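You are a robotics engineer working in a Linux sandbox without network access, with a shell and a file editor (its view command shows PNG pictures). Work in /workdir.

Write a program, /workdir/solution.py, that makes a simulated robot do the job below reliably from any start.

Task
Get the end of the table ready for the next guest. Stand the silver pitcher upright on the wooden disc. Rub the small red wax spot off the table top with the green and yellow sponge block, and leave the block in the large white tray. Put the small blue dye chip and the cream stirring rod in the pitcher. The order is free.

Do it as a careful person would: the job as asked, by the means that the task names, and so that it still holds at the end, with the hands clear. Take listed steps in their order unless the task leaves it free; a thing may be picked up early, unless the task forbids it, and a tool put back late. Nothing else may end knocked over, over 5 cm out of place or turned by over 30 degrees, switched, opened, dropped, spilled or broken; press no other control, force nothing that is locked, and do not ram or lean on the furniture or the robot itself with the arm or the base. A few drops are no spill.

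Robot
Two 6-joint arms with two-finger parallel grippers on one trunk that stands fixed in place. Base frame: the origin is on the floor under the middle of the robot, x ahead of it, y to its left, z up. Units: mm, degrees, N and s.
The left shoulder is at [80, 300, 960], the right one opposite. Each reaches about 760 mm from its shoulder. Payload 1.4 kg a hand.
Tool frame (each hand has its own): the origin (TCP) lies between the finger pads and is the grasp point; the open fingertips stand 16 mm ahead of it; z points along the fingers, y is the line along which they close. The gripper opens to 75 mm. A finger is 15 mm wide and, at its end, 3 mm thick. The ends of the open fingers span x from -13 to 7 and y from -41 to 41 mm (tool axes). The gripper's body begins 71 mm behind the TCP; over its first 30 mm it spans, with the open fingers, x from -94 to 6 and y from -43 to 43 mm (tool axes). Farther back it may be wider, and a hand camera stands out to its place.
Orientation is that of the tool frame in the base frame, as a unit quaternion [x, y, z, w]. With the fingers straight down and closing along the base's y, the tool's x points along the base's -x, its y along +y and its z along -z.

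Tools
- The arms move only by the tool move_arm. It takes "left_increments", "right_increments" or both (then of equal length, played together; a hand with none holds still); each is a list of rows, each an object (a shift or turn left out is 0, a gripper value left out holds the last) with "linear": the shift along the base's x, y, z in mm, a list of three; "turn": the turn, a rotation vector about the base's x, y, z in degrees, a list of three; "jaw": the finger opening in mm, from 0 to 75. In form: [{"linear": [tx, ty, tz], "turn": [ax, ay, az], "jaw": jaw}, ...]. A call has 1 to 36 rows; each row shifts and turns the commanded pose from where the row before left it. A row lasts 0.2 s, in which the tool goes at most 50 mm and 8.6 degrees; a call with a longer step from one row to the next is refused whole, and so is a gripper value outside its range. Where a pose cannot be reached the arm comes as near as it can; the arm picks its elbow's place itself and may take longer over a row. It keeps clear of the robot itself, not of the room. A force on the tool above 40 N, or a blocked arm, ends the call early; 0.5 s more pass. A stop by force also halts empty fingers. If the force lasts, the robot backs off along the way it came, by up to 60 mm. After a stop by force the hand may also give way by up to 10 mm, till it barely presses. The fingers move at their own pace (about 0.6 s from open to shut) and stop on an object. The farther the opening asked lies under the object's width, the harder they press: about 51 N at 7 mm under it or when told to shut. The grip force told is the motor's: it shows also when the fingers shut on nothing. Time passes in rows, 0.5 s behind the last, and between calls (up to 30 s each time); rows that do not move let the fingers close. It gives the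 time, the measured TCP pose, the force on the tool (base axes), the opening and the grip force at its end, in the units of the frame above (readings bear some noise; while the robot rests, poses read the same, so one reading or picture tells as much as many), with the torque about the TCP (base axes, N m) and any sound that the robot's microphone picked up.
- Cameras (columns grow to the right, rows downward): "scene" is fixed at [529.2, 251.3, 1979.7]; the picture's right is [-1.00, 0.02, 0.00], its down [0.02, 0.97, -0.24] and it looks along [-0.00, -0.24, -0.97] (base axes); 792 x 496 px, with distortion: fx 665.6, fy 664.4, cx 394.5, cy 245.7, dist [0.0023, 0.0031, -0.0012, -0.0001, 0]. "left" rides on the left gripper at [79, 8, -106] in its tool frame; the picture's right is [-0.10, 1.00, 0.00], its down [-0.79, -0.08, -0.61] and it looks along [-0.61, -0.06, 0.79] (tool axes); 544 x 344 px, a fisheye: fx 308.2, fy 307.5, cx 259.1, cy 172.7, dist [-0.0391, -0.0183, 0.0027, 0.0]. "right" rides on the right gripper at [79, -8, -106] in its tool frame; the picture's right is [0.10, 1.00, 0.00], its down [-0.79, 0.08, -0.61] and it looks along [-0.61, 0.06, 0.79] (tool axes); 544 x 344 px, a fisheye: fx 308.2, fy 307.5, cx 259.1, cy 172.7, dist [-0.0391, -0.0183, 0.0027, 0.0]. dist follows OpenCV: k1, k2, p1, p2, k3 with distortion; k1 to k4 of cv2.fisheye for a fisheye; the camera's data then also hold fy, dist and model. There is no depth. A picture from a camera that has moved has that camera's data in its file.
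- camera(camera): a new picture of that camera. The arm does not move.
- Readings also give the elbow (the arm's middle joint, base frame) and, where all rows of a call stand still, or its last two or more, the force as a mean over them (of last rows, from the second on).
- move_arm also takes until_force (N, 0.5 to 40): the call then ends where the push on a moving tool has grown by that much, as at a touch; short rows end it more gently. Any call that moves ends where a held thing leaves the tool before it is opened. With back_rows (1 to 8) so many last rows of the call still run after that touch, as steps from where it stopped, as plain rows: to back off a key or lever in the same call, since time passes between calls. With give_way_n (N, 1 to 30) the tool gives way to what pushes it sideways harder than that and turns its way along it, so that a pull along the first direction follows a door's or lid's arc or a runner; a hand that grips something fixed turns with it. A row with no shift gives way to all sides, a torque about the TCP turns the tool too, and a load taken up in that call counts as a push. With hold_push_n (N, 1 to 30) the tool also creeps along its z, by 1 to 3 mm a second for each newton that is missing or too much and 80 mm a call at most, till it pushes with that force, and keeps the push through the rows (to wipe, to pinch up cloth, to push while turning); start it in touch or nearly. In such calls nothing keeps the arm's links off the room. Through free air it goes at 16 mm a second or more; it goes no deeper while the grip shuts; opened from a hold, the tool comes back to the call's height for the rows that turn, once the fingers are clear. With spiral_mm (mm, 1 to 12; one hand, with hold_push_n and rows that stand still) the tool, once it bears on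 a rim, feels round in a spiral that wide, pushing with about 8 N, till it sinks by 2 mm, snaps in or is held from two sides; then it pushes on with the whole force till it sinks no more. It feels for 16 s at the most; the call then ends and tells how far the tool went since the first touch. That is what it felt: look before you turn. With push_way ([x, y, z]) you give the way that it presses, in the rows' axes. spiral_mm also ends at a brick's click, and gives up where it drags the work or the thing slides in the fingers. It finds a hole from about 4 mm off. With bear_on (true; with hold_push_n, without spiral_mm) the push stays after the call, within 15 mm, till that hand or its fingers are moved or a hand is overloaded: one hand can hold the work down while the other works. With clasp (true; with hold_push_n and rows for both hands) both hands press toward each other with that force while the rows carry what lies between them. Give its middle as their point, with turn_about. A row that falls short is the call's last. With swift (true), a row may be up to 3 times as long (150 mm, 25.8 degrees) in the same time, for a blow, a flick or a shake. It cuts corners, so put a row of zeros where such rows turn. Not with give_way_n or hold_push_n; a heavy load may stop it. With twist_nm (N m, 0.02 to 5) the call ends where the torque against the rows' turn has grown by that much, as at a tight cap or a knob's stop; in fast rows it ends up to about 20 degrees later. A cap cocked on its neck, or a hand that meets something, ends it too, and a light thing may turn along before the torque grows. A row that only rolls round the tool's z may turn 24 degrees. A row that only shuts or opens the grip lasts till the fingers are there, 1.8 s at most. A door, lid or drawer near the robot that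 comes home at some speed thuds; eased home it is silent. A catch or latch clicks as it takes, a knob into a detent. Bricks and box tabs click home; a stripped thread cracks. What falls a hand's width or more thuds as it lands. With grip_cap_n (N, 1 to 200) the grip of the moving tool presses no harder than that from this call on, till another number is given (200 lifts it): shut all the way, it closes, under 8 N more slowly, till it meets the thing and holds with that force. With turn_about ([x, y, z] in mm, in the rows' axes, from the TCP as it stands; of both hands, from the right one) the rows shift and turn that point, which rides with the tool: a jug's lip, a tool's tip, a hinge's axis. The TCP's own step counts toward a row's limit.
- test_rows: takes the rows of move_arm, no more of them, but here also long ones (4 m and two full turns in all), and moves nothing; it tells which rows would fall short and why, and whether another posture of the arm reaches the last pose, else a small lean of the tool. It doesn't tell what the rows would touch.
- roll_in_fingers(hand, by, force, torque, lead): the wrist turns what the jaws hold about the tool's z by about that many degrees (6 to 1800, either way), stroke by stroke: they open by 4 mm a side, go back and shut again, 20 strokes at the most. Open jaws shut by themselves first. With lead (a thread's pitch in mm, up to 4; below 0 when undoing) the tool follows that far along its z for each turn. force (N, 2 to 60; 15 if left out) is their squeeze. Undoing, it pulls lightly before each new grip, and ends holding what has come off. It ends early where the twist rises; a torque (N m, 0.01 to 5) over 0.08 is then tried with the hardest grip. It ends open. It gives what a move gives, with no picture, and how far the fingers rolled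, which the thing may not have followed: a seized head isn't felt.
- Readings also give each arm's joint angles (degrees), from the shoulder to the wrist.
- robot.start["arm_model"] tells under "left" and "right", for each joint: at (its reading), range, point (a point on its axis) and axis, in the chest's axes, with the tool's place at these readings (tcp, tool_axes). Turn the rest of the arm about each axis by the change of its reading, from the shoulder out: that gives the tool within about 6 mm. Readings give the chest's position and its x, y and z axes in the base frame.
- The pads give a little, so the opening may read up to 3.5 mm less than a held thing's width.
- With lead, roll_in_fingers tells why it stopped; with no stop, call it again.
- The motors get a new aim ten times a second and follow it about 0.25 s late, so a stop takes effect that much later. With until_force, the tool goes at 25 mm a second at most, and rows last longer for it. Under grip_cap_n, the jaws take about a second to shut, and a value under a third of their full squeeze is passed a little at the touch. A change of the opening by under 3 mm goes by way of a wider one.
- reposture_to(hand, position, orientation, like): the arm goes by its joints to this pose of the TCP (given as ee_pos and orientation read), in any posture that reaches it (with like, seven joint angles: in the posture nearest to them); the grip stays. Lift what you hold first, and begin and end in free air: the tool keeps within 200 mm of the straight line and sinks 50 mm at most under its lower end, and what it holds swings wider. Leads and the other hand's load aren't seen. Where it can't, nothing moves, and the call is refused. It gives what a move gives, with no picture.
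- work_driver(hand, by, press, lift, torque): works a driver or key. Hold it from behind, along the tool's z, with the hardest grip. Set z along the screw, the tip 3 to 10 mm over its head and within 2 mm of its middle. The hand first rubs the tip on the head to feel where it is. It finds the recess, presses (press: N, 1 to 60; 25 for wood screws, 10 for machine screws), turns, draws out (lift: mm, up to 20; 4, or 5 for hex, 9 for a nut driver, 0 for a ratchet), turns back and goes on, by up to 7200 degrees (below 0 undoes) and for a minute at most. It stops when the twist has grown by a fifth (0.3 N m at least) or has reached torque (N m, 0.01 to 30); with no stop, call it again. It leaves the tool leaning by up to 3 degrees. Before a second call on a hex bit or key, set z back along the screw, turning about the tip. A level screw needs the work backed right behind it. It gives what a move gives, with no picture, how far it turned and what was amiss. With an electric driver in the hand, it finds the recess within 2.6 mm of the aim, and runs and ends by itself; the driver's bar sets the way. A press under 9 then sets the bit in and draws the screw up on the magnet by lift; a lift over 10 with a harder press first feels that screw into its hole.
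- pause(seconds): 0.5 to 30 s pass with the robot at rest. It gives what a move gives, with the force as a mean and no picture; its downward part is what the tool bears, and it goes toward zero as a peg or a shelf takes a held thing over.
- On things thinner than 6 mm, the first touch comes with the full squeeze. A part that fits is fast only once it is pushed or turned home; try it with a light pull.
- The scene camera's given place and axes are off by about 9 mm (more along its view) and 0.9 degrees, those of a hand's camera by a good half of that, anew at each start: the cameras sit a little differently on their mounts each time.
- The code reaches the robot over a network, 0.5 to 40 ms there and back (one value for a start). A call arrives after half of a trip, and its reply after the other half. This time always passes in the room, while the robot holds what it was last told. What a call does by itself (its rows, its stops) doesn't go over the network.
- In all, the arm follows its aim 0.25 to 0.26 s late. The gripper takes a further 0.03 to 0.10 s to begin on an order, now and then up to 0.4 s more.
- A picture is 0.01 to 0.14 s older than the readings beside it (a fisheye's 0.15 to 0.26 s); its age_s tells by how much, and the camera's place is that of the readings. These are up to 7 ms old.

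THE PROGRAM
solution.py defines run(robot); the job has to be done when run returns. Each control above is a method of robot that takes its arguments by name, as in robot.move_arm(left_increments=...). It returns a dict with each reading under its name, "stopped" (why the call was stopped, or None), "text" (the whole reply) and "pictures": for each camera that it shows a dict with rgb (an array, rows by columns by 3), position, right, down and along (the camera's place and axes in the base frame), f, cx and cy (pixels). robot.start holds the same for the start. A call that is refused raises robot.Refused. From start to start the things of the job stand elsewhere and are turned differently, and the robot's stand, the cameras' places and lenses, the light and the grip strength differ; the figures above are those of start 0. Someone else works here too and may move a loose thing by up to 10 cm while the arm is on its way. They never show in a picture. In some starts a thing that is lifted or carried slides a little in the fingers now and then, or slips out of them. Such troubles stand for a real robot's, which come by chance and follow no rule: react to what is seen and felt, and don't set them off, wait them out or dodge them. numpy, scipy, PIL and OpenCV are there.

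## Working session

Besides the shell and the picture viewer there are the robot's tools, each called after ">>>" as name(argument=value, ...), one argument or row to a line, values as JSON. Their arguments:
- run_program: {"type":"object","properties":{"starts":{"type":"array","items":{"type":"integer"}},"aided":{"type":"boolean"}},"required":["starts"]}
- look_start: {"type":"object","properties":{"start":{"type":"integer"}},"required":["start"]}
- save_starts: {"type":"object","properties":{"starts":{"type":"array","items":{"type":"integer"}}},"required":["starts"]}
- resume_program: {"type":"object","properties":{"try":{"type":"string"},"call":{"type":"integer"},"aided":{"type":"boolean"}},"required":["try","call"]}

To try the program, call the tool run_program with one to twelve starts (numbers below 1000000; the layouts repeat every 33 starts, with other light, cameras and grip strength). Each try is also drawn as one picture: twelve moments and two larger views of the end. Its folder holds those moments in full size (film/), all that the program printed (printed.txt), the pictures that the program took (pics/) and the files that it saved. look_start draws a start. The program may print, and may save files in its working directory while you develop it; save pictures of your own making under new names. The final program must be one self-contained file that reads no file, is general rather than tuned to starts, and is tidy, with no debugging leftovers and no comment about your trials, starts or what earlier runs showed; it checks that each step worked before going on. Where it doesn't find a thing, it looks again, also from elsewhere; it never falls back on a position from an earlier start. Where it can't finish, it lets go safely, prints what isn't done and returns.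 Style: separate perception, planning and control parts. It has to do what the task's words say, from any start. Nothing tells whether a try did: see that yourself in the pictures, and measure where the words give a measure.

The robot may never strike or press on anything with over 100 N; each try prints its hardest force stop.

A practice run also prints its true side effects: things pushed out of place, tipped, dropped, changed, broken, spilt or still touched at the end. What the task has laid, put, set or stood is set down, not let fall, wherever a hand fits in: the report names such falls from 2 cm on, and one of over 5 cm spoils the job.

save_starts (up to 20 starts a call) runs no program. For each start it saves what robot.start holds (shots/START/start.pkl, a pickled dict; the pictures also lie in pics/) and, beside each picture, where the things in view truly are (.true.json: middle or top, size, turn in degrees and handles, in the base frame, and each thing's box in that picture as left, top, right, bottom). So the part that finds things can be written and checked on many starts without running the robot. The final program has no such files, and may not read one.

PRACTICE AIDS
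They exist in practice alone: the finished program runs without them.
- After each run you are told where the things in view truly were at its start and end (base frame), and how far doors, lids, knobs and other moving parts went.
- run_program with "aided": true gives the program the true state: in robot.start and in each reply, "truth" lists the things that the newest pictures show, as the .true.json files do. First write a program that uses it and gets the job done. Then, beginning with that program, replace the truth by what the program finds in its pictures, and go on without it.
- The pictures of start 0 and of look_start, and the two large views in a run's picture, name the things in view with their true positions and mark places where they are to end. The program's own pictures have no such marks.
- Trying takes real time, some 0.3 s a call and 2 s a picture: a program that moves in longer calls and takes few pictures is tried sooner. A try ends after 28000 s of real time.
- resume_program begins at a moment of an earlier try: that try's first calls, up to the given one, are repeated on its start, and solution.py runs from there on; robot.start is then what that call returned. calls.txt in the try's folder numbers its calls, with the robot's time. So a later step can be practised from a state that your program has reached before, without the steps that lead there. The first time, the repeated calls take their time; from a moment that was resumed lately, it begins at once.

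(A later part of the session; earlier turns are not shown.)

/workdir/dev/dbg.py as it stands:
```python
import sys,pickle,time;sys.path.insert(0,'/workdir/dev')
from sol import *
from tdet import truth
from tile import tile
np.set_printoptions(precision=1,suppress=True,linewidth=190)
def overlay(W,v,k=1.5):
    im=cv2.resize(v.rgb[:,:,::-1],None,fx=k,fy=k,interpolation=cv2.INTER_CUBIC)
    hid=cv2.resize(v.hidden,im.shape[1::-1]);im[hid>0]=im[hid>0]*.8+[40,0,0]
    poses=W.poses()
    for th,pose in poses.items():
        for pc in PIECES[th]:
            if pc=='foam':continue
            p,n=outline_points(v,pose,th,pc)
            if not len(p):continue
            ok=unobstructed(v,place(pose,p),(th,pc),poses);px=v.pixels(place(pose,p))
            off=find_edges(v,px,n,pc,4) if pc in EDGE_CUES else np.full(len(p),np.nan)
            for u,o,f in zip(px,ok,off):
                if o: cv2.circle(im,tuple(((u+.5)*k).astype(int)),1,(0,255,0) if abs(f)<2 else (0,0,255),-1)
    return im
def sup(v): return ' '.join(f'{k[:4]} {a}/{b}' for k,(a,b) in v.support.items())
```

```bash
cd /workdir; cat parts/p0_base.py; cat dev/rec.py
```

```text
"""Gets the end of the table ready for the next guest.

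The wax spot is rubbed off with the sponge, the sponge is left in the tray, the dye chip and the
stirring rod go into the pitcher, and the pitcher is stood on the wooden disc.

Parts: geometry, perception, planning, control, and the job itself.  Units are mm, degrees and N.
"""
import copy
import itertools
from collections import namedtuple

import cv2
import numpy as np
from scipy.spatial import ConvexHull
from scipy.spatial.transform import Rotation

# ======================================================================================
# Geometry: frames, the arms and the shapes of the things
# ======================================================================================

UP = np.array([0.0, 0.0, 1.0])
SIDE = {"left": 1, "right": -1}


def turn(axis, degrees):
    """Rotation matrices about the x, y or z axis (0, 1, 2); degrees may be an array."""
    angle = np.radians(np.asarray(degrees, float))
    i, j = (axis + 1) % 3, (axis + 2) % 3
    matrix = np.zeros(angle.shape + (3, 3))
    matrix[..., axis, axis] = 1
    matrix[..., i, i] = matrix[..., j, j] = np.cos(angle)
    matrix[..., j, i] = np.sin(angle)
    matrix[..., i, j] = -np.sin(angle)
    return matrix


def frame(position=(0, 0, 0), axes=None):
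    """Homogeneous frames from positions and rotation matrices."""
    position = np.asarray(position, float)
    axes = np.eye(3) if axes is None else np.asarray(axes, float)
    result = np.zeros(np.broadcast_shapes(position.shape[:-1], axes.shape[:-2]) + (4, 4))
    result[..., :3, :3], result[..., :3, 3], result[..., 3, 3] = axes, position, 1
    return result


def inverse(pose):
    axes = np.swapaxes(pose[..., :3, :3], -1, -2)
    return frame(-(axes @ pose[..., :3, 3:])[..., 0], axes)


def place(pose, points):
    """Points given in a frame, expressed in its parent."""
    return points @ np.swapaxes(pose[..., :3, :3], -1, -2) + pose[..., None, :3, 3]


def shifted(pose, shift):
    result = np.array(pose, float)
    result[..., :3, 3] += shift
    return result


def standing(x, y, z, yaw=0.0):
    """The frame of an upright thing."""
    return frame(np.stack(np.broadcast_arrays(x, y, z), -1), turn(2, yaw))


def heading(vector):
    return np.degrees(np.arctan2(vector[..., 1], vector[..., 0]))


def yaw_of(pose):
    return heading(pose[..., :3, 0])


def wrap(degrees):
    return (degrees + 180) % 360 - 180


def unit(vector):
    return vector / (np.linalg.norm(vector, axis=-1, keepdims=True) + 1e-12)


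def from_rotvec(degrees):
    return Rotation.from_rotvec(degrees, degrees=True).as_matrix()


def to_rotvec(axes):
    return Rotation.from_matrix(axes).as_rotvec(degrees=True)


def gap_between(a, b):
    """How far apart two frames are: (mm, degrees)."""
    trace = np.einsum("...ij,...ij", a[..., :3, :3], b[..., :3, :3])
    return (np.linalg.norm(a[..., :3, 3] - b[..., :3, 3], axis=-1),
            np.degrees(np.arccos(np.clip((trace - 1) / 2, -1, 1))))


def between(a, b, shares):
    """Frames on the straight way from one frame to another."""
    shares = np.asarray(shares, float)[:, None]
    return frame(a[:3, 3] + shares * (b - a)[:3, 3],
                 from_rotvec(shares * to_rotvec(b[:3, :3] @ a[:3, :3].T)) @ a[:3, :3])


def tilt_of(pose):
    return np.degrees(np.arccos(np.clip(pose[..., 2, 2], -1, 1)))


def flat_distance(a, b):
    return np.linalg.norm(a[..., :2, 3] - b[..., :2, 3], axis=-1)


UPPER_ARM = np.array([0.0, 0.0, 264.0])
FOREARM = np.array([245.0, 0.0, 60.0])
WRIST_DROP = 74.0
WRIST_TO_TCP = np.array([44.0, 0.0, 166.3])
FINGERS_DOWN = np.diag([-1.0, 1.0, -1.0])
JOINT_LOW = np.array([-148.0, -88.0, 2.0, -88.0, 2.0, -118.0])
JOINT_HIGH = np.array([173.0, 118.0, 175.0, 88.0, 178.0, 118.0])
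STRAIGHT_ELBOW = np.degrees(np.arctan2(FOREARM[2], FOREARM[0]))
FULL_OPENING = 75.0
FINGERTIP = 16.0


def arm_base(hand):
    return np.array([60.0, 300.0 * SIDE[hand], 960.0])


def arm_chain(hand, joints):
    """The tool's frame, and a point on each joint's axis with the axis itself."""
    q, s = np.asarray(joints, float), SIDE[hand]
    axes = turn(2, -s * q[..., 0])
    pitch_axis = axes[..., 1]
    shoulder = arm_base(hand) + 20.0 * axes[..., 0]
    axes = axes @ turn(1, q[..., 1])
    elbow = shoulder + axes @ UPPER_ARM
    axes = axes @ turn(1, q[..., 2] - 90)
    knuckle = elbow + axes @ FOREARM
    axes = axes @ turn(1, q[..., 3] - 90)
    wrist = knuckle - WRIST_DROP * axes[..., 2]
    swing_axis = s * axes[..., 0]
    axes = axes @ turn(0, s * (q[..., 4] - 90)) @ turn(2, s * q[..., 5]) @ FINGERS_DOWN
    points = np.stack([arm_base(hand) + 0 * wrist, shoulder, elbow, knuckle, wrist, wrist], -2)
    spin = np.stack([-s * UP + 0 * wrist, pitch_axis, pitch_axis, pitch_axis, swing_axis, -s * axes[..., 2]], -2)
    return frame(wrist + axes @ WRIST_TO_TCP, axes), points, spin


def tool_pose(hand, joints):
    return arm_chain(hand, joints)[0]


def joints_for(hand, pose):
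    """The elbow-up joint angles that put the tool at a pose; NaN where it is too far away."""
    s, axes = SIDE[hand], pose[..., :3, :3]
    wrist = pose[..., :3, 3] - axes @ WRIST_TO_TCP - arm_base(hand)
    yaw = heading(wrist)
    m = turn(2, -yaw) @ axes @ FINGERS_DOWN
    pitch = np.arctan2(m[..., 0, 2], m[..., 2, 2])
    swing = np.degrees(np.arcsin(np.clip(-m[..., 1, 2], -1, 1)))
    roll = np.degrees(np.arctan2(m[..., 1, 0], m[..., 1, 1]))
    out = np.hypot(wrist[..., 0], wrist[..., 1]) - 20.0 + WRIST_DROP * np.sin(pitch)
    up = wrist[..., 2] + WRIST_DROP * np.cos(pitch)
    a, b = np.linalg.norm(UPPER_ARM), np.linalg.norm(FOREARM)
    cosine = (out ** 2 + up ** 2 - a * a - b * b) / (2 * a * b)
    bend = np.arccos(np.where(np.abs(cosine) <= 1, cosine, np.nan))
    shoulder = np.degrees(np.arctan2(out, up) - np.arctan2(b * np.sin(bend), a + b * np.cos(bend)))
    elbow = np.degrees(bend) + STRAIGHT_ELBOW
    return np.stack([-s * yaw, shoulder, elbow, np.degrees(pitch) - shoulder - elbow + 180,
                     90 + s * swing, s * roll], -1)


def aimed_tool(hand, position, pitch, roll=0.0, swing=0.0):
    """A tool pose whose fingers lean outward, away from the arm's base, by pitch."""
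    position = np.asarray(position, float)
    axes = turn(2, heading(position - arm_base(hand))) @ turn(1, -np.asarray(pitch)) @ turn(0, swing)
    return frame(position, axes @ turn(2, roll) @ FINGERS_DOWN)


def ring(length, width, corner, z, count=4):
    """The outline of a rounded rectangle at a height, anticlockwise."""
    points = []
    for quarter, (sx, sy) in enumerate([(1, 1), (-1, 1), (-1, -1), (1, -1)]):
        for angle in (quarter + np.linspace(0, 1, count)) * np.pi / 2:
            points.append([sx * (length / 2 - corner) + corner * np.cos(angle),
                           sy * (width / 2 - corner) + corner * np.sin(angle), z])
    return np.array(points)


def circle(radius, z, count=48):
    angle = np.arange(count) * 2 * np.pi / count
    return np.stack([radius * np.cos(angle), radius * np.sin(angle), np.full(count, float(z))], 1)


def box(xs, ys, zs):
    return np.array(list(itertools.product(xs, ys, zs)), float)


def rod_axis(xs):
    return np.array([[x, 0, ROD_AXIS_Z + ROD_SLOPE * x] for x in xs])


def leaning_rod(tip_x, gap):
    """The rod in the pitcher's frame, with its thin end on the floor and its knob a gap above the rim at +x."""
    tip = np.stack(np.broadcast_arrays(tip_x, 0, 3 + ROD_THIN + gap / 2), -1)
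    to_rim = np.array([PITCHER_RADIUS, 0, PITCHER_HEIGHT]) - tip
    rise = np.arctan2(to_rim[..., 2], to_rim[..., 0]) + np.arcsin((ROD_THICK + gap) / np.linalg.norm(to_rim, axis=-1))
    return frame(tip, turn(1, -np.degrees(rise - ROD_SLOPE))) @ frame(-rod_axis([-ROD_HALF + ROD_THIN])[0])


def rod_piece(radius, start, end):
    return np.vstack([circle(radius, x, 12)[:, [2, 0, 1]] + [0, 0, ROD_AXIS_Z + ROD_SLOPE * x] for x in (start, end)])


# Each thing's frame lies under its middle, on what it stands on.  The table's is the middle of its near
# edge with x along its length; x points to the pitcher's handle and to the rod's thick end.
TABLE_Z, TABLE_WIDTH, TABLE_LENGTH, TABLE_THICKNESS = 900.0, 576.0, 1600.0, 30.0
TRAY_LENGTH, TRAY_WIDTH, TRAY_HEIGHT, TRAY_FLOOR, TRAY_SLOPE = 422.0, 236.0, 40.0, 4.0, 17.0
PITCHER_RADIUS, PITCHER_LIP, PITCHER_HEIGHT = 59.5, 62.0, 112.0
HANDLE_X, HANDLE_Z, HANDLE_HALF_WIDTH = (106.5, 117.5), (23.0, 100.5), 11.0
DISC_RADIUS, DISC_HEIGHT = 60.0, 14.0
SPONGE_LENGTH, SPONGE_WIDTH, SPONGE_HEIGHT = 90.0, 60.0, 32.0
CHIP_LENGTH, CHIP_WIDTH, CHIP_HEIGHT = 30.0, 20.5, 11.5
ROD_HALF, ROD_NECK, ROD_THIN, ROD_THICK, ROD_AXIS_Z, ROD_SLOPE = 90.0, 33.0, 4.0, 8.0, 7.0, 0.033
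JAR_RADIUS, JAR_HEIGHT, WICK_RADIUS, WICK_HEIGHT = 26.0, 50.0, 20.0, 122.0
WAX_RADIUS = 25.0

CHIP_FACE = np.array([[1, 0, 0], [0, 1, 0], [-1, 0, 0], [0, -1, 0]]) * [CHIP_LENGTH / 2, CHIP_WIDTH / 2, 0]

# The convex pieces of each thing, as their corner points.
PIECES = {
    "table": {"table": box((0, TABLE_LENGTH), (-TABLE_WIDTH / 2, TABLE_WIDTH / 2), (0,))},
    "tray": {"tray": np.vstack([ring(TRAY_LENGTH, TRAY_WIDTH, 30, TRAY_HEIGHT),
                                ring(TRAY_LENGTH, TRAY_WIDTH, 30, TRAY_HEIGHT - 4),
                                ring(TRAY_LENGTH - 2 * TRAY_SLOPE, TRAY_WIDTH - 2 * TRAY_SLOPE, 15, 1)])},
    "pitcher": {"body": np.vstack([circle(PITCHER_RADIUS, 3), circle(PITCHER_LIP, PITCHER_HEIGHT)]),
                "grip": box(HANDLE_X, (-HANDLE_HALF_WIDTH, HANDLE_HALF_WIDTH), HANDLE_Z),
                "bar": box((PITCHER_RADIUS, HANDLE_X[1]), (-HANDLE_HALF_WIDTH, HANDLE_HALF_WIDTH),
                           (HANDLE_Z[1] - 12, HANDLE_Z[1]))},
    "disc": {"disc": np.vstack([circle(DISC_RADIUS, 3), circle(DISC_RADIUS, DISC_HEIGHT)])},
    "sponge": {"scourer": np.vstack([ring(SPONGE_LENGTH + 1, SPONGE_WIDTH + 1, 7, z) for z in (25, SPONGE_HEIGHT)]),
               "foam": np.vstack([ring(SPONGE_LENGTH, SPONGE_WIDTH, 8, z) for z in (0, 25)])},
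    "chip": {"chip": np.vstack([CHIP_FACE, CHIP_FACE + [0, 0, CHIP_HEIGHT]])},
    "rod": {"shaft": rod_piece(ROD_THIN, -ROD_HALF, ROD_NECK), "knob": rod_piece(ROD_THICK, ROD_NECK, ROD_HALF)},
    "jar": {"jar": np.vstack([circle(JAR_RADIUS, 0, 16), circle(JAR_RADIUS, JAR_HEIGHT, 16)])},
}

# A finger's sections along the tool's z: how far it reaches toward -x, and how thick it is.
FINGER_Z = np.array([16.0, 8.0, 0.0, -10.0, -20.0, -30.0, -40.0, -50.0, -65.0])
FINGER_BACK = np.array([-9.0, -15.0, -22.0, -31.0, -40.0, -51.0, -67.0, -96.0, -97.0])
FINGER_THICKNESS = np.array([3.0, 4.5, 6.0, 8.0, 12.0, 16.0, 20.0, 25.0, 26.0])
FINGER_FRONT = 6.0


def finger_points(opening, side):
    """Points on one finger's surface, in the tool's frame."""
    return (FINGER + [0, opening / 2, 0]) * [1, side, 1]


def finger_section(z):
    back, thickness = (np.interp(-z, -FINGER_Z, values) for values in (FINGER_BACK, FINGER_THICKNESS))
    return box(np.linspace(back, FINGER_FRONT, int((FINGER_FRONT - back) / (6 if z > -25 else 11)) + 2),
               (0, thickness), (z,))


FINGER = np.vstack([finger_section(z) for z in (16, 11, 6, 0, -6, -12, -19, -26, -34, -42, -50, -60)])
PALM = np.vstack([box(np.linspace(-94, 6, 9), np.linspace(-43, 43, 8), (-71,)),
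                  box(np.linspace(-94, 6, 7), (-43, 43), (-86, -100)), box((-94, 6), (-22, 0, 22), (-86, -100))])
MOTORS = np.vstack([circle(radius, z, 10) + [-44, 0, 0] for radius, z in ((30, -115), (34, -140), (38, -180))])
CAMERA_ARM = np.vstack([box((10, 25, 40, 55), (-8, 8), (-106,)), box((70, 102), (-20, 0, 20), (-114,)),
                        box((86,), (-20, 0, 20), (-98, -130))])
from dbg import *
import copy,traceback,glob,os
class Rec:
    """dev wrapper: records calls"""
    def __init__(s,r): s.r=r;s.start=r.start;s.Refused=r.Refused;s.log=[];s.job=None;s.truth=None;s.n=0;s.pic=None
    def move_arm(s,**k):
        rep=s.r.move_arm(**k);s.n+=1;h='left' if 'left_increments' in k else 'right';a=s.job.arms[h]
        s.log.append(dict(n=s.n,h=h,rows=len(k[h+'_increments']),first=k[h+'_increments'][0],last=k[h+'_increments'][-1]=={},aim=a.aim.copy(),wanted=a.wanted.copy(),lead=a.lead.copy(),trim=a.trim.copy(),lt=None if a.load_trim is None else a.load_trim.copy(),force=a.force.copy(),lever=a.lever.copy(),held=s.job.world.held(h),rep={x:v for x,v in rep.items() if x not in('pictures','truth')}))
        extra=[l for l in rep['text'].split('\n') if l and not l.startswith(('clock','left','right','chest','stops so far','stopped in'))]
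        if extra or rep['stopped']: print(f'   #{s.n} NOTE',rep['stopped'],' / '.join(extra)[:300])
        return rep
    def camera(s,**k):
        rep=s.r.camera(**k);s.n+=1;s.truth=rep.get('truth');s.pic=rep['pictures'][k['camera']];return rep
    def __getattr__(s,n): return getattr(s.r,n)
KEY=dict(pitcher='pitcher',disc='lid',tray='tray',chip='chip',rod='rod',sponge='sponge',jar='jar')
MID=dict(pitcher=(27.5,0,56),disc=(0,0,7),tray=(0,0,20),chip=(0,0,6),rod=(0,0,7),sponge=(0,0,16),jar=(0,0,25))
def errs(R,W,names=None):
    o=[]
    for th in names or KEY:
        for t in R.truth or []:
            if KEY[th] in t['name'] and th in W.anchors and not (th=='chip' and W.holders.get(th)=='pitcher'):
                e=place(W.pose(th),np.array([MID[th]],float))[0]-t['centre'];o.append(f"{th[:3]}({e[0]:.0f},{e[1]:.0f},{e[2]:.0f})"+(f"tilt {tilt_of(W.pose(th)):.0f}/{t.get('tilt')}" if th in W.holders and th in('pitcher','sponge') else ''))
    return ' '.join(o)
def d(t): 
    return f"{t.thing}>{'wax>'*(len(t.stations)>1)}{t.stations[-1].base} {t.cost:.1f}"+(f" {t.hand[0]}/{lean_of(t.grip):.0f}"+(f'+{t.tip}' if t.tip else '')+('H' if t.thing=='pitcher' and np.hypot(*t.grip[:2,3])>85 else '') if t.hand else '')
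class DJob(Job):
    def __init__(s,robot):
        R=Rec(robot);R.job=s;super().__init__(R);s.k=0;s.hist=[];s.brief=[];s.last={};s.free=set()
    def say(s,*a):
        t=' '.join(map(str,a));print(t);s.brief.append(t)
    def view(s,c):
        v=super().view(c);s.k+=1;W=copy.copy(s.world);W.readings={k:x for k,x in W.readings.items() if k not in('pictures','truth')}
        pickle.dump((W,c,s.robot.pic,s.robot.truth),open(f'w{s.k:03d}.pkl','wb'))
        for t in s.robot.truth or []:
            n=t['name'];p=np.array(t['centre'])
            if n in s.last and np.linalg.norm(p-s.last[n])>4 and n not in s.free and not any(KEY.get(x,x) in n for x in s.moving): s.say(f'   !! {n} moved',s.last[n],'->',p,f'before look {s.k}')
            s.last[n]=p;s.free.discard(n)
        for n in s.last:
            if any(KEY.get(x,x) in n for x in list(s.moving)+[k for k,h in s.world.holders.items() if h=='pitcher']): s.free.add(n)
        return v
    moving=()
    def look(s,c):
        v=super().look(c);W=s.world;cv2.imwrite(f'o{s.k:03d}_{c}.jpg',overlay(W,v));print(f'  {s.k} #{s.robot.n} t{W.readings["clock"]:.0f}',c,sup(v),'|',errs(s.robot,W))
        for th,h in W.holders.items():
            if h in SIDE: print('     held',th,W.opening(h),W.readings[h+'_finger_force'],W.belief.get(th))
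        return v
    def attempt(s,t):
        s.say(f'STEP #{s.robot.n} t{s.world.readings["clock"]:.0f}',d(t));s.load=s.planner().load(t.thing);s.moving=[];super().attempt(t);W=s.world
        s.say('   after:',errs(s.robot,W),'inside',W.seen_inside,'wax',None if W.wax is None else len(W.wax),'offdisc %.0f'%flat_distance(W.pose('pitcher'),W.pose('disc')) if t.stations[-1].base=='disc' and 'pitcher' in W.anchors else '')
    def approach(s,t):
        super().approach(t);s.moving=s.load+(['wick'] if t.thing=='tray' else []);tgt=s.world.pose(t.thing)@t.grip;print('     grip err',(inverse(tgt)@s.world.tool(t.hand))[:3,3],'%.1f'%gap_between(tgt,s.world.tool(t.hand))[1],'force',s.world.force(t.hand))
    def notice_moves(s,h,t):
        r=super().notice_moves(h,t)
        if r[0] or r[1]: s.say('   NOTICED',t,r,'look',s.k,errs(s.robot,s.world))
        return r
    def recover(s,h):
        s.say('   RECOVER',f'#{s.robot.n}',sys.exc_info()[1]);super().recover(h)
def run(robot):
    import sol,builtins
    J=DJob(robot);sol.Job=lambda r:J;out=open('full.txt','w',buffering=1);real=sys.stdout;sys.stdout=out
    try: sol.run(robot)
    except Exception: J.say(traceback.format_exc()[-700:])
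    finally:
        sys.stdout=real;out.close();pickle.dump(J.robot.log,open('log.pkl','wb'))
        print('\n'.join(l for l in J.brief if not l.startswith('   after')));print(open('full.txt').read().split('\n')[-2], 't=%.0f'%J.world.readings['clock'],'cpu %.0f'%time.process_time())
```

```bash
cd /workdir; cat parts/p1_see.py
```

```text
# ======================================================================================
# Perception: pictures, and searching them for things
# ======================================================================================

def colour_cues(rgb):
    """Per-pixel measures, each of which is higher on some thing than around it."""
    r, g, b = (rgb[..., i].astype(np.float32) for i in range(3))
    total = r + g + b + 60
    warm, red, light = (r - b) / total, (r - g) / total, np.log(r + g + 80)
    return {"wood": warm, "red": red, "light": light, "dark": -0.3 * light,
            "pale": 0.15 * np.log(b + 40) - 0.7 * warm,
            "green": (g - np.maximum(r, b)) / total,
            "blue": (b - np.maximum(r, g)) / total,
            "cream": 0.06 * light - red}


class View:
    """A picture with its lens and the best estimate of where it was taken from."""

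    def __init__(self, picture):
        self.rgb = np.ascontiguousarray(picture["rgb"])
        self.cues = colour_cues(cv2.GaussianBlur(self.rgb.astype(np.float32), (0, 0), 0.6))
        self.focal = np.array([picture["f"], picture.get("fy", picture["f"])], float)
        self.centre = np.array([picture["cx"], picture["cy"]], float)
        self.fisheye = picture.get("model") == "fisheye"
        self.dist = np.append(picture.get("dist", []), np.zeros(5))
        u, _, vt = np.linalg.svd(np.stack([picture["right"], picture["down"], picture["along"]], 1))
        self.given = frame(picture["position"], u @ vt)
        self.pose = self.given
        self.hidden = np.zeros(self.rgb.shape[:2], np.uint8)

    @property
    def position(self):
        return self.pose[:3, 3]

    def pixels(self, points):
        """Where points of the base frame show in the picture."""
        return self.lens((points - self.position) @ self.pose[:3, :3])

    def lens(self, local):
        x, y, z, k = local[..., 0], local[..., 1], local[..., 2], self.dist
        if self.fisheye:
            radius = np.hypot(x, y) + 1e-9
            t = np.minimum(np.arctan2(radius, z), 1.5)
            scale = t * (1 + k[0] * t ** 2 + k[1] * t ** 4 + k[2] * t ** 6 + k[3] * t ** 8) / radius
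            a, b = x * scale, y * scale
        else:
            a, b = x / np.maximum(z, 1), y / np.maximum(z, 1)
            r2 = a * a + b * b
            scale = 1 + k[0] * r2 + k[1] * r2 ** 2 + k[4] * r2 ** 3
            a, b = (a * scale + 2 * k[2] * a * b + k[3] * (r2 + 2 * a * a),
                    b * scale + k[2] * (r2 + 2 * b * b) + 2 * k[3] * a * b)
        return np.stack([a, b], -1) * self.focal + self.centre

    @staticmethod
    def sample(image, pixels, outside=None):
        """An image's values at pixel positions."""
        pixels = np.asarray(pixels, np.float32)
        grid = pixels.reshape(-1, pixels.shape[-2], 2)
        border = cv2.BORDER_REPLICATE if outside is None else cv2.BORDER_CONSTANT
        values = cv2.remap(image, grid, None, cv2.INTER_LINEAR, borderMode=border, borderValue=outside or 0)
        return values.reshape(pixels.shape[:-1] + image.shape[2:])

    def shows(self, points):
        """Which points lie in the picture and not behind the robot."""
        return self.sample(self.hidden, self.pixels(points), outside=1) == 0

    def hide(self, points, margin=0):
        """Marks what lies behind the convex hull of some points as hidden."""
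        hull = cv2.convexHull(np.clip(self.pixels(points), -4000, 4000).astype(np.int32))
        cv2.fillConvexPoly(self.hidden, hull, 1)
        if margin:
            cv2.polylines(self.hidden, [hull], True, 1, 2 * margin)


class TopView:
    """A picture redrawn on a level plane: rows run along x, columns along y."""

    DIRECTIONS = 24

    def __init__(self, view, z, step, xs=(150, 1150), ys=(-800, 500)):
        self.view, self.step = view, step
        x, y = np.meshgrid(np.arange(*xs, step), np.arange(*ys, step), indexing="ij")
        self.points = np.stack([x, y, np.full(x.shape, z)], -1).astype(float)
        self.pixels = view.pixels(self.points).astype(np.float32)
        self.seen = view.sample(view.hidden, self.pixels, outside=1) == 0

    def cue(self, name):
        return self.view.sample(self.view.cues[name], self.pixels)

    def edges(self, name, contrast, either_way=False):
        """For each outward direction, how surely a cue falls off that way (0 to 1)."""
        image = cv2.GaussianBlur(self.cue(name), (0, 0), max(0.6, 2.0 / self.step))
        gx, gy = np.gradient(image * (8.0 / self.step))
        size = np.hypot(gx, gy) + 1e-9
        strength = np.minimum(size / contrast, 1) * self.seen
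        maps = []
        for angle in np.arange(self.DIRECTIONS) * 2 * np.pi / self.DIRECTIONS:
            cosine = -(gx * np.float32(np.cos(angle)) + gy * np.float32(np.sin(angle))) / size
            cosine = np.square(np.square(cosine if either_way else np.maximum(cosine, 0)))
            maps.append(cv2.dilate(strength * np.square(cosine), np.ones((2, 2), np.uint8)))
        return maps

    def outline_score(self, edges, outline, normals, yaw):
        """For each position, the mean edge response along an outline laid there."""
        axes = turn(2, yaw)[:2, :2]
        offsets = np.rint(outline @ axes.T / self.step).astype(int)
        bins = np.rint(heading(normals @ axes.T) * self.DIRECTIONS / 360).astype(int) % self.DIRECTIONS
        rows, columns = self.seen.shape
        total = np.zeros((rows, columns), np.float32)
        for (i, j), k in zip(offsets, bins):
            if abs(i) < rows and abs(j) < columns:
                total[max(0, -i):rows - max(0, i), max(0, -j):columns - max(0, j)] += \
                    edges[k][max(0, i):rows + min(0, i), max(0, j):columns + min(0, j)]
        return total / len(outline)

    def best(self, score_at, yaws):
        """The highest of the score maps for some yaws: (score, x, y, yaw)."""
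        found = []
        for yaw in yaws:
            score = score_at(yaw)
            index = np.unravel_index(np.argmax(score), score.shape)
            found.append((float(score[index]), *self.points[index][:2], yaw))
        return max(found)

    def blobs(self, mask):
        """The points of each connected patch of a mask."""
        count, labels = cv2.connectedComponents((mask & self.seen).astype(np.uint8))
        return [self.points[labels == i] for i in range(1, count)]


def along_polygon(corners, spacing, closed=True):
    """Evenly spaced points on an anticlockwise polygon, with their outward normals."""
    corners = np.asarray(corners, float)[:, :2]
    corners = np.vstack([corners, corners[:1]]) if closed else corners
    sides = np.diff(corners, axis=0)
    ends = np.cumsum(np.linalg.norm(sides, axis=1))
    distance = np.arange(spacing / 2, ends[-1], spacing)
    index = np.searchsorted(ends, distance)
    tangent = unit(sides[index])
    return corners[index + 1] - tangent * (ends[index] - distance)[:, None], tangent[:, ::-1] * [1, -1]


def over_table(table, points, margin=0.0):
    local = (points - table[:3, 3]) @ table[:3, :3]
    return (local[..., 0] > margin) & (np.abs(local[..., 1]) < TABLE_WIDTH / 2 - margin)


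def in_tray(tray, points, margin=0.0):
    local = np.abs((points - tray[:3, 3]) @ tray[:3, :3])
    return (local[..., 0] < TRAY_LENGTH / 2 - margin) & (local[..., 1] < TRAY_WIDTH / 2 - margin)


def window(table):
    """The x and y ranges that cover the robot's end of the table."""
    corners = place(table, box((-60, 850), (-TABLE_WIDTH / 2 - 100, TABLE_WIDTH / 2 + 100), (0,)))
    low, high = corners.min(0), corners.max(0)
    return (low[0], min(high[0], 1100)), (max(low[1], -850), min(high[1], 850))


def find_table(view):
    top = TopView(view, TABLE_Z, 6, (100, 1250), (-900, 700))
    edges, half = top.edges("wood", 0.06), TABLE_WIDTH / 2
    outline = along_polygon([[600, half], [0, half], [0, -half], [600, -half]], 25, closed=False)
    score, x, y, yaw = top.best(lambda yaw: top.outline_score(edges, *outline, yaw), np.arange(-75, 75, 1.5))
    return standing(x, y, TABLE_Z, yaw) if score > 0.3 else None


def find_tray(view, table):
    top = TopView(view, TABLE_Z + TRAY_HEIGHT, 5, *window(table))
    edges = top.edges("pale", 0.05)
    outline = along_polygon(ring(TRAY_LENGTH, TRAY_WIDTH, 30, 0), 20)
    score, x, y, yaw = top.best(lambda yaw: top.outline_score(edges, *outline, yaw), np.arange(0, 180, 2))
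    return standing(x, y, TABLE_Z, yaw) if score > 0.4 else None


def find_disc(view, table):
    top = TopView(view, TABLE_Z + DISC_HEIGHT, 3, *window(table))
    outline = along_polygon(circle(DISC_RADIUS, 0), 8)
    wooden = cv2.blur((top.cue("wood") > 0.05).astype(np.float32), (27, 27)) > 0.9
    edges = top.edges("light", 0.06)
    allowed = wooden & over_table(table, top.points)
    score, x, y, _ = top.best(lambda yaw: top.outline_score(edges, *outline, yaw) * allowed, [0])
    return standing(x, y, TABLE_Z) if score > 0.45 else None


def handle_yaw(view, x, y, z):
    """Which way the dark handle points from a pitcher's axis: (contrast, yaw)."""
    yaws = np.arange(0, 360, 2.0)
    line = [[r, 0, HANDLE_Z[1] - 2] for r in np.linspace(PITCHER_LIP + 8, HANDLE_X[1] - 5, 8)]
    poses = standing(x, y, z, yaws)
    middle, left, right = (view.sample(view.cues["light"], view.pixels(place(poses, np.add(line, [0, dy, 0]))))
                           for dy in (0, 22, -22))
    score = (np.maximum(left, right) * 0.3 + np.minimum(left, right) * 0.7 - middle).mean(1)
    score = np.convolve(np.tile(score, 3), np.ones(3) / 3, "same")[len(yaws):2 * len(yaws)]
    return score.max(), yaws[np.argmax(score)]


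def find_pitcher(view, table, support_z):
    top = TopView(view, TABLE_Z + TRAY_FLOOR + PITCHER_HEIGHT, 3, *window(table))
    edges = top.edges("light", 0.25, either_way=True)
    score = top.outline_score(edges, *along_polygon(circle(PITCHER_LIP - 2, 0), 7), 0)
    grey = (np.abs(top.cue("wood")) < 0.07) & top.seen
    score *= (cv2.blur(grey.astype(np.float32), (27, 27)) > 0.6) & over_table(table, top.points, -40)
    found = []
    for _ in range(4):
        index = np.unravel_index(np.argmax(score), score.shape)
        point = top.points[index]
        z = support_z(point)
        point = point + (point - view.position) * (z + PITCHER_HEIGHT - point[2]) / (point[2] - view.position[2])
        contrast, yaw = handle_yaw(view, point[0], point[1], z)
        found.append((score[index] + 0.5 * min(contrast, 0.6), score[index], contrast, point[0], point[1], z, yaw))
        cv2.circle(score, (int(index[1]), int(index[0])), 5, 0, -1)
    _, rim, contrast, x, y, z, yaw = max(found)
    return standing(x, y, z, yaw) if rim > 0.4 and contrast > 0.12 else None


def find_jar(view, tray):
    x, y = tray[:2, 3]
    top = TopView(view, TABLE_Z + TRAY_FLOOR + JAR_HEIGHT, 2, (x - 260, x + 260), (y - 260, y + 260))
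    edges = top.edges("light", 0.12)
    outer, normals = along_polygon(circle(JAR_RADIUS + 2.5, 0), 5)
    score = np.minimum(top.outline_score(edges, outer, -normals, 0),
                       top.outline_score(edges, outer - 6.5 * normals, normals, 0))
    score, x, y, _ = top.best(lambda yaw: score * in_tray(tray, top.points, 35), [0])
    return standing(x, y, TABLE_Z + TRAY_FLOOR) if score > 0.4 else None


def long_axis(points):
    offsets = points[:, :2] - points[:, :2].mean(0)
    return heading(np.linalg.eigh(offsets.T @ offsets)[1][:, 1])


def coloured_patch(view, table, z, cue, level, areas, step=2.0):
    """The patch over the table that best shows a colour and has a fitting area."""
    top = TopView(view, z, step, *window(table))
    patches = [p for p in top.blobs((top.cue(cue) > level) & over_table(table, top.points, -35))
               if areas[0] < len(p) * step ** 2 < areas[1]]
    return max(patches, key=lambda p: view.sample(view.cues[cue], view.pixels(p)).mean() * len(p) ** 0.25,
               default=None)


def find_sponge(view, table, support_z):
    patch = coloured_patch(view, table, TABLE_Z + SPONGE_HEIGHT - 2, "green", 0.07, (3500, 8000))
    if patch is None:
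        return None
    (x, y), (a, b), yaw = cv2.minAreaRect(patch[:, :2].astype(np.float32))
    return standing(x, y, support_z(patch.mean(0)), yaw if a > b else yaw + 90)


def find_chip(view, table, support_z):
    patch = coloured_patch(view, table, TABLE_Z + CHIP_HEIGHT - 4, "blue", 0.1, (120, 900), 1.5)
    if patch is None:
        return None
    middle = patch.mean(0)
    return standing(middle[0], middle[1], support_z(middle), long_axis(patch))


def find_rod(view, table):
    top = TopView(view, TABLE_Z + ROD_AXIS_Z, 2.5, *window(table))
    edges = top.edges("cream", 0.03)
    x = np.linspace(-ROD_HALF + 5, ROD_HALF - 5, 16)
    radius = np.where(x > ROD_NECK, ROD_THICK, ROD_THIN)
    light = top.cue("light")
    allowed = (light > np.median(light) - 0.15) & (top.cue("wood") > 0.03) & over_table(table, top.points, -10)

    def sides(yaw):
        return allowed * np.minimum(*(top.outline_score(edges, np.stack([x, s * radius], 1),
                                                        np.tile([0.0, s], (len(x), 1)), yaw) for s in (1, -1)))

    score, x0, y0, yaw = top.best(sides, np.arange(0, 360, 4))
    return slide_rod(view, standing(x0, y0, TABLE_Z, yaw)) if score > 0.4 else None


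def slide_rod(view, pose):
    """Settles where along its line the rod lies, and which end is the thick one."""
    slides = np.arange(-70, 71, 2.0)
    x, y = np.meshgrid(np.arange(-110, 111, 2.0), np.arange(-14, 14.1, 1.0), indexing="ij")
    inside = (np.abs(x) < ROD_HALF) & (np.abs(y) < np.where(x > ROD_NECK, ROD_THICK, ROD_THIN))
    shaft = place(pose, np.array([[v, 0, ROD_AXIS_Z] for v in range(-40, 41, 5)], float))
    colour = np.median(view.sample(view.rgb, view.pixels(shaft)), 0).astype(np.float32)
    tint = colour_cues(colour)
    candidates = [pose @ standing(s, 0, 0, flip) for flip in (0, 180) for s in slides]
    points = np.stack([x.ravel(), y.ravel(), np.full(x.size, ROD_AXIS_Z)], 1)
    pixels = view.pixels(place(np.array(candidates), points))
    unlike = sum(((view.sample(view.cues[name], pixels) - tint[name]) / spread) ** 2
                 for name, spread in (("red", 0.02), ("wood", 0.05), ("light", 0.25)))
    score = np.exp(-unlike / 2) @ (inside.ravel() - 0.35)
    return candidates[int(np.argmax(score))]


def find_leaning_rod(view, pitcher):
    """The rod in the pitcher, where it shows as a warm stripe against the grey inside."""
    yaw, tip_x, askew = box(np.arange(0, 360, 5), (-48, -36, -24), (-16, -8, 0, 8, 16)).T
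    at_rim = frame((PITCHER_RADIUS, 0, 0))
    poses = pitcher @ standing(0, 0, 0, yaw) @ at_rim @ standing(0, 0, 0, askew) @ inverse(at_rim) @ leaning_rod(tip_x, 0)
    xs = np.arange(-70, ROD_HALF, 5.0)
    axis = place(poses, rod_axis(xs))
    across = unit(np.cross(poses[:, None, :3, 0], axis - view.position)) * np.where(xs > ROD_NECK, 13, 9)[:, None]
    middle, left, right = (view.sample(view.cues["wood"], view.pixels(axis + side * across)) for side in (0, 1, -1))
    seen = (np.clip((middle - np.maximum(left, right) - 0.02) / 0.06, 0, 1) * view.shows(axis)
            * through_mouth(view, pitcher, axis)).sum(1) * 5
    return poses[np.argmax(seen)] if seen.max() > 25 else None


def through_mouth(view, pitcher, points):
    """Which points are in line with the pitcher's mouth."""
    rays = points - view.position
    at_rim = points + rays * (pitcher[2, 3] + PITCHER_HEIGHT - points[..., 2:]) / rays[..., 2:]
    return np.linalg.norm(at_rim[..., :2] - pitcher[:2, 3], axis=-1) < PITCHER_RADIUS


def shows_chip_inside(view, pitcher):
    x, y, z = pitcher[:3, 3]
    top = TopView(view, z + CHIP_HEIGHT, 1.5, (x - 70, x + 70), (y - 70, y + 70))
    patches = top.blobs((top.cue("blue") > 0.1) & through_mouth(view, pitcher, top.points))
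    return any(len(patch) * top.step ** 2 > 40 for patch in patches)


def redness(view, table):
    """A view of the table top, and how much redder each of its points is than the wood."""
    top = TopView(view, TABLE_Z, 1.5, *window(table))
    red, wood = top.cue("red"), top.cue("wood")
    on_table = over_table(table, top.points, 4) & top.seen
    excess = red - 0.4 * wood
    return top, (excess - np.median(excess[on_table & (wood > 0.1)])) * on_table


def find_wax(view, table):
    """The points of the largest red spot on the table top."""
    top, excess = redness(view, table)
    return max((p for p in top.blobs(excess > 0.05) if 60 < len(p) * top.step ** 2 < 5000), key=len, default=None)


def red_patches(view, table, middle):
    """The points of each patch, however small, that shows red as far around a place as rubbing can spread wax."""
    top, excess = redness(view, table)
    near = np.linalg.norm(top.points - middle, axis=-1) < 95
    red = excess > np.clip(cv2.blur(excess, (31, 31)) + 0.02, 0.02, 0.05)
    return [patch for patch in top.blobs(red & near) if len(patch) * top.step ** 2 > 10]
```

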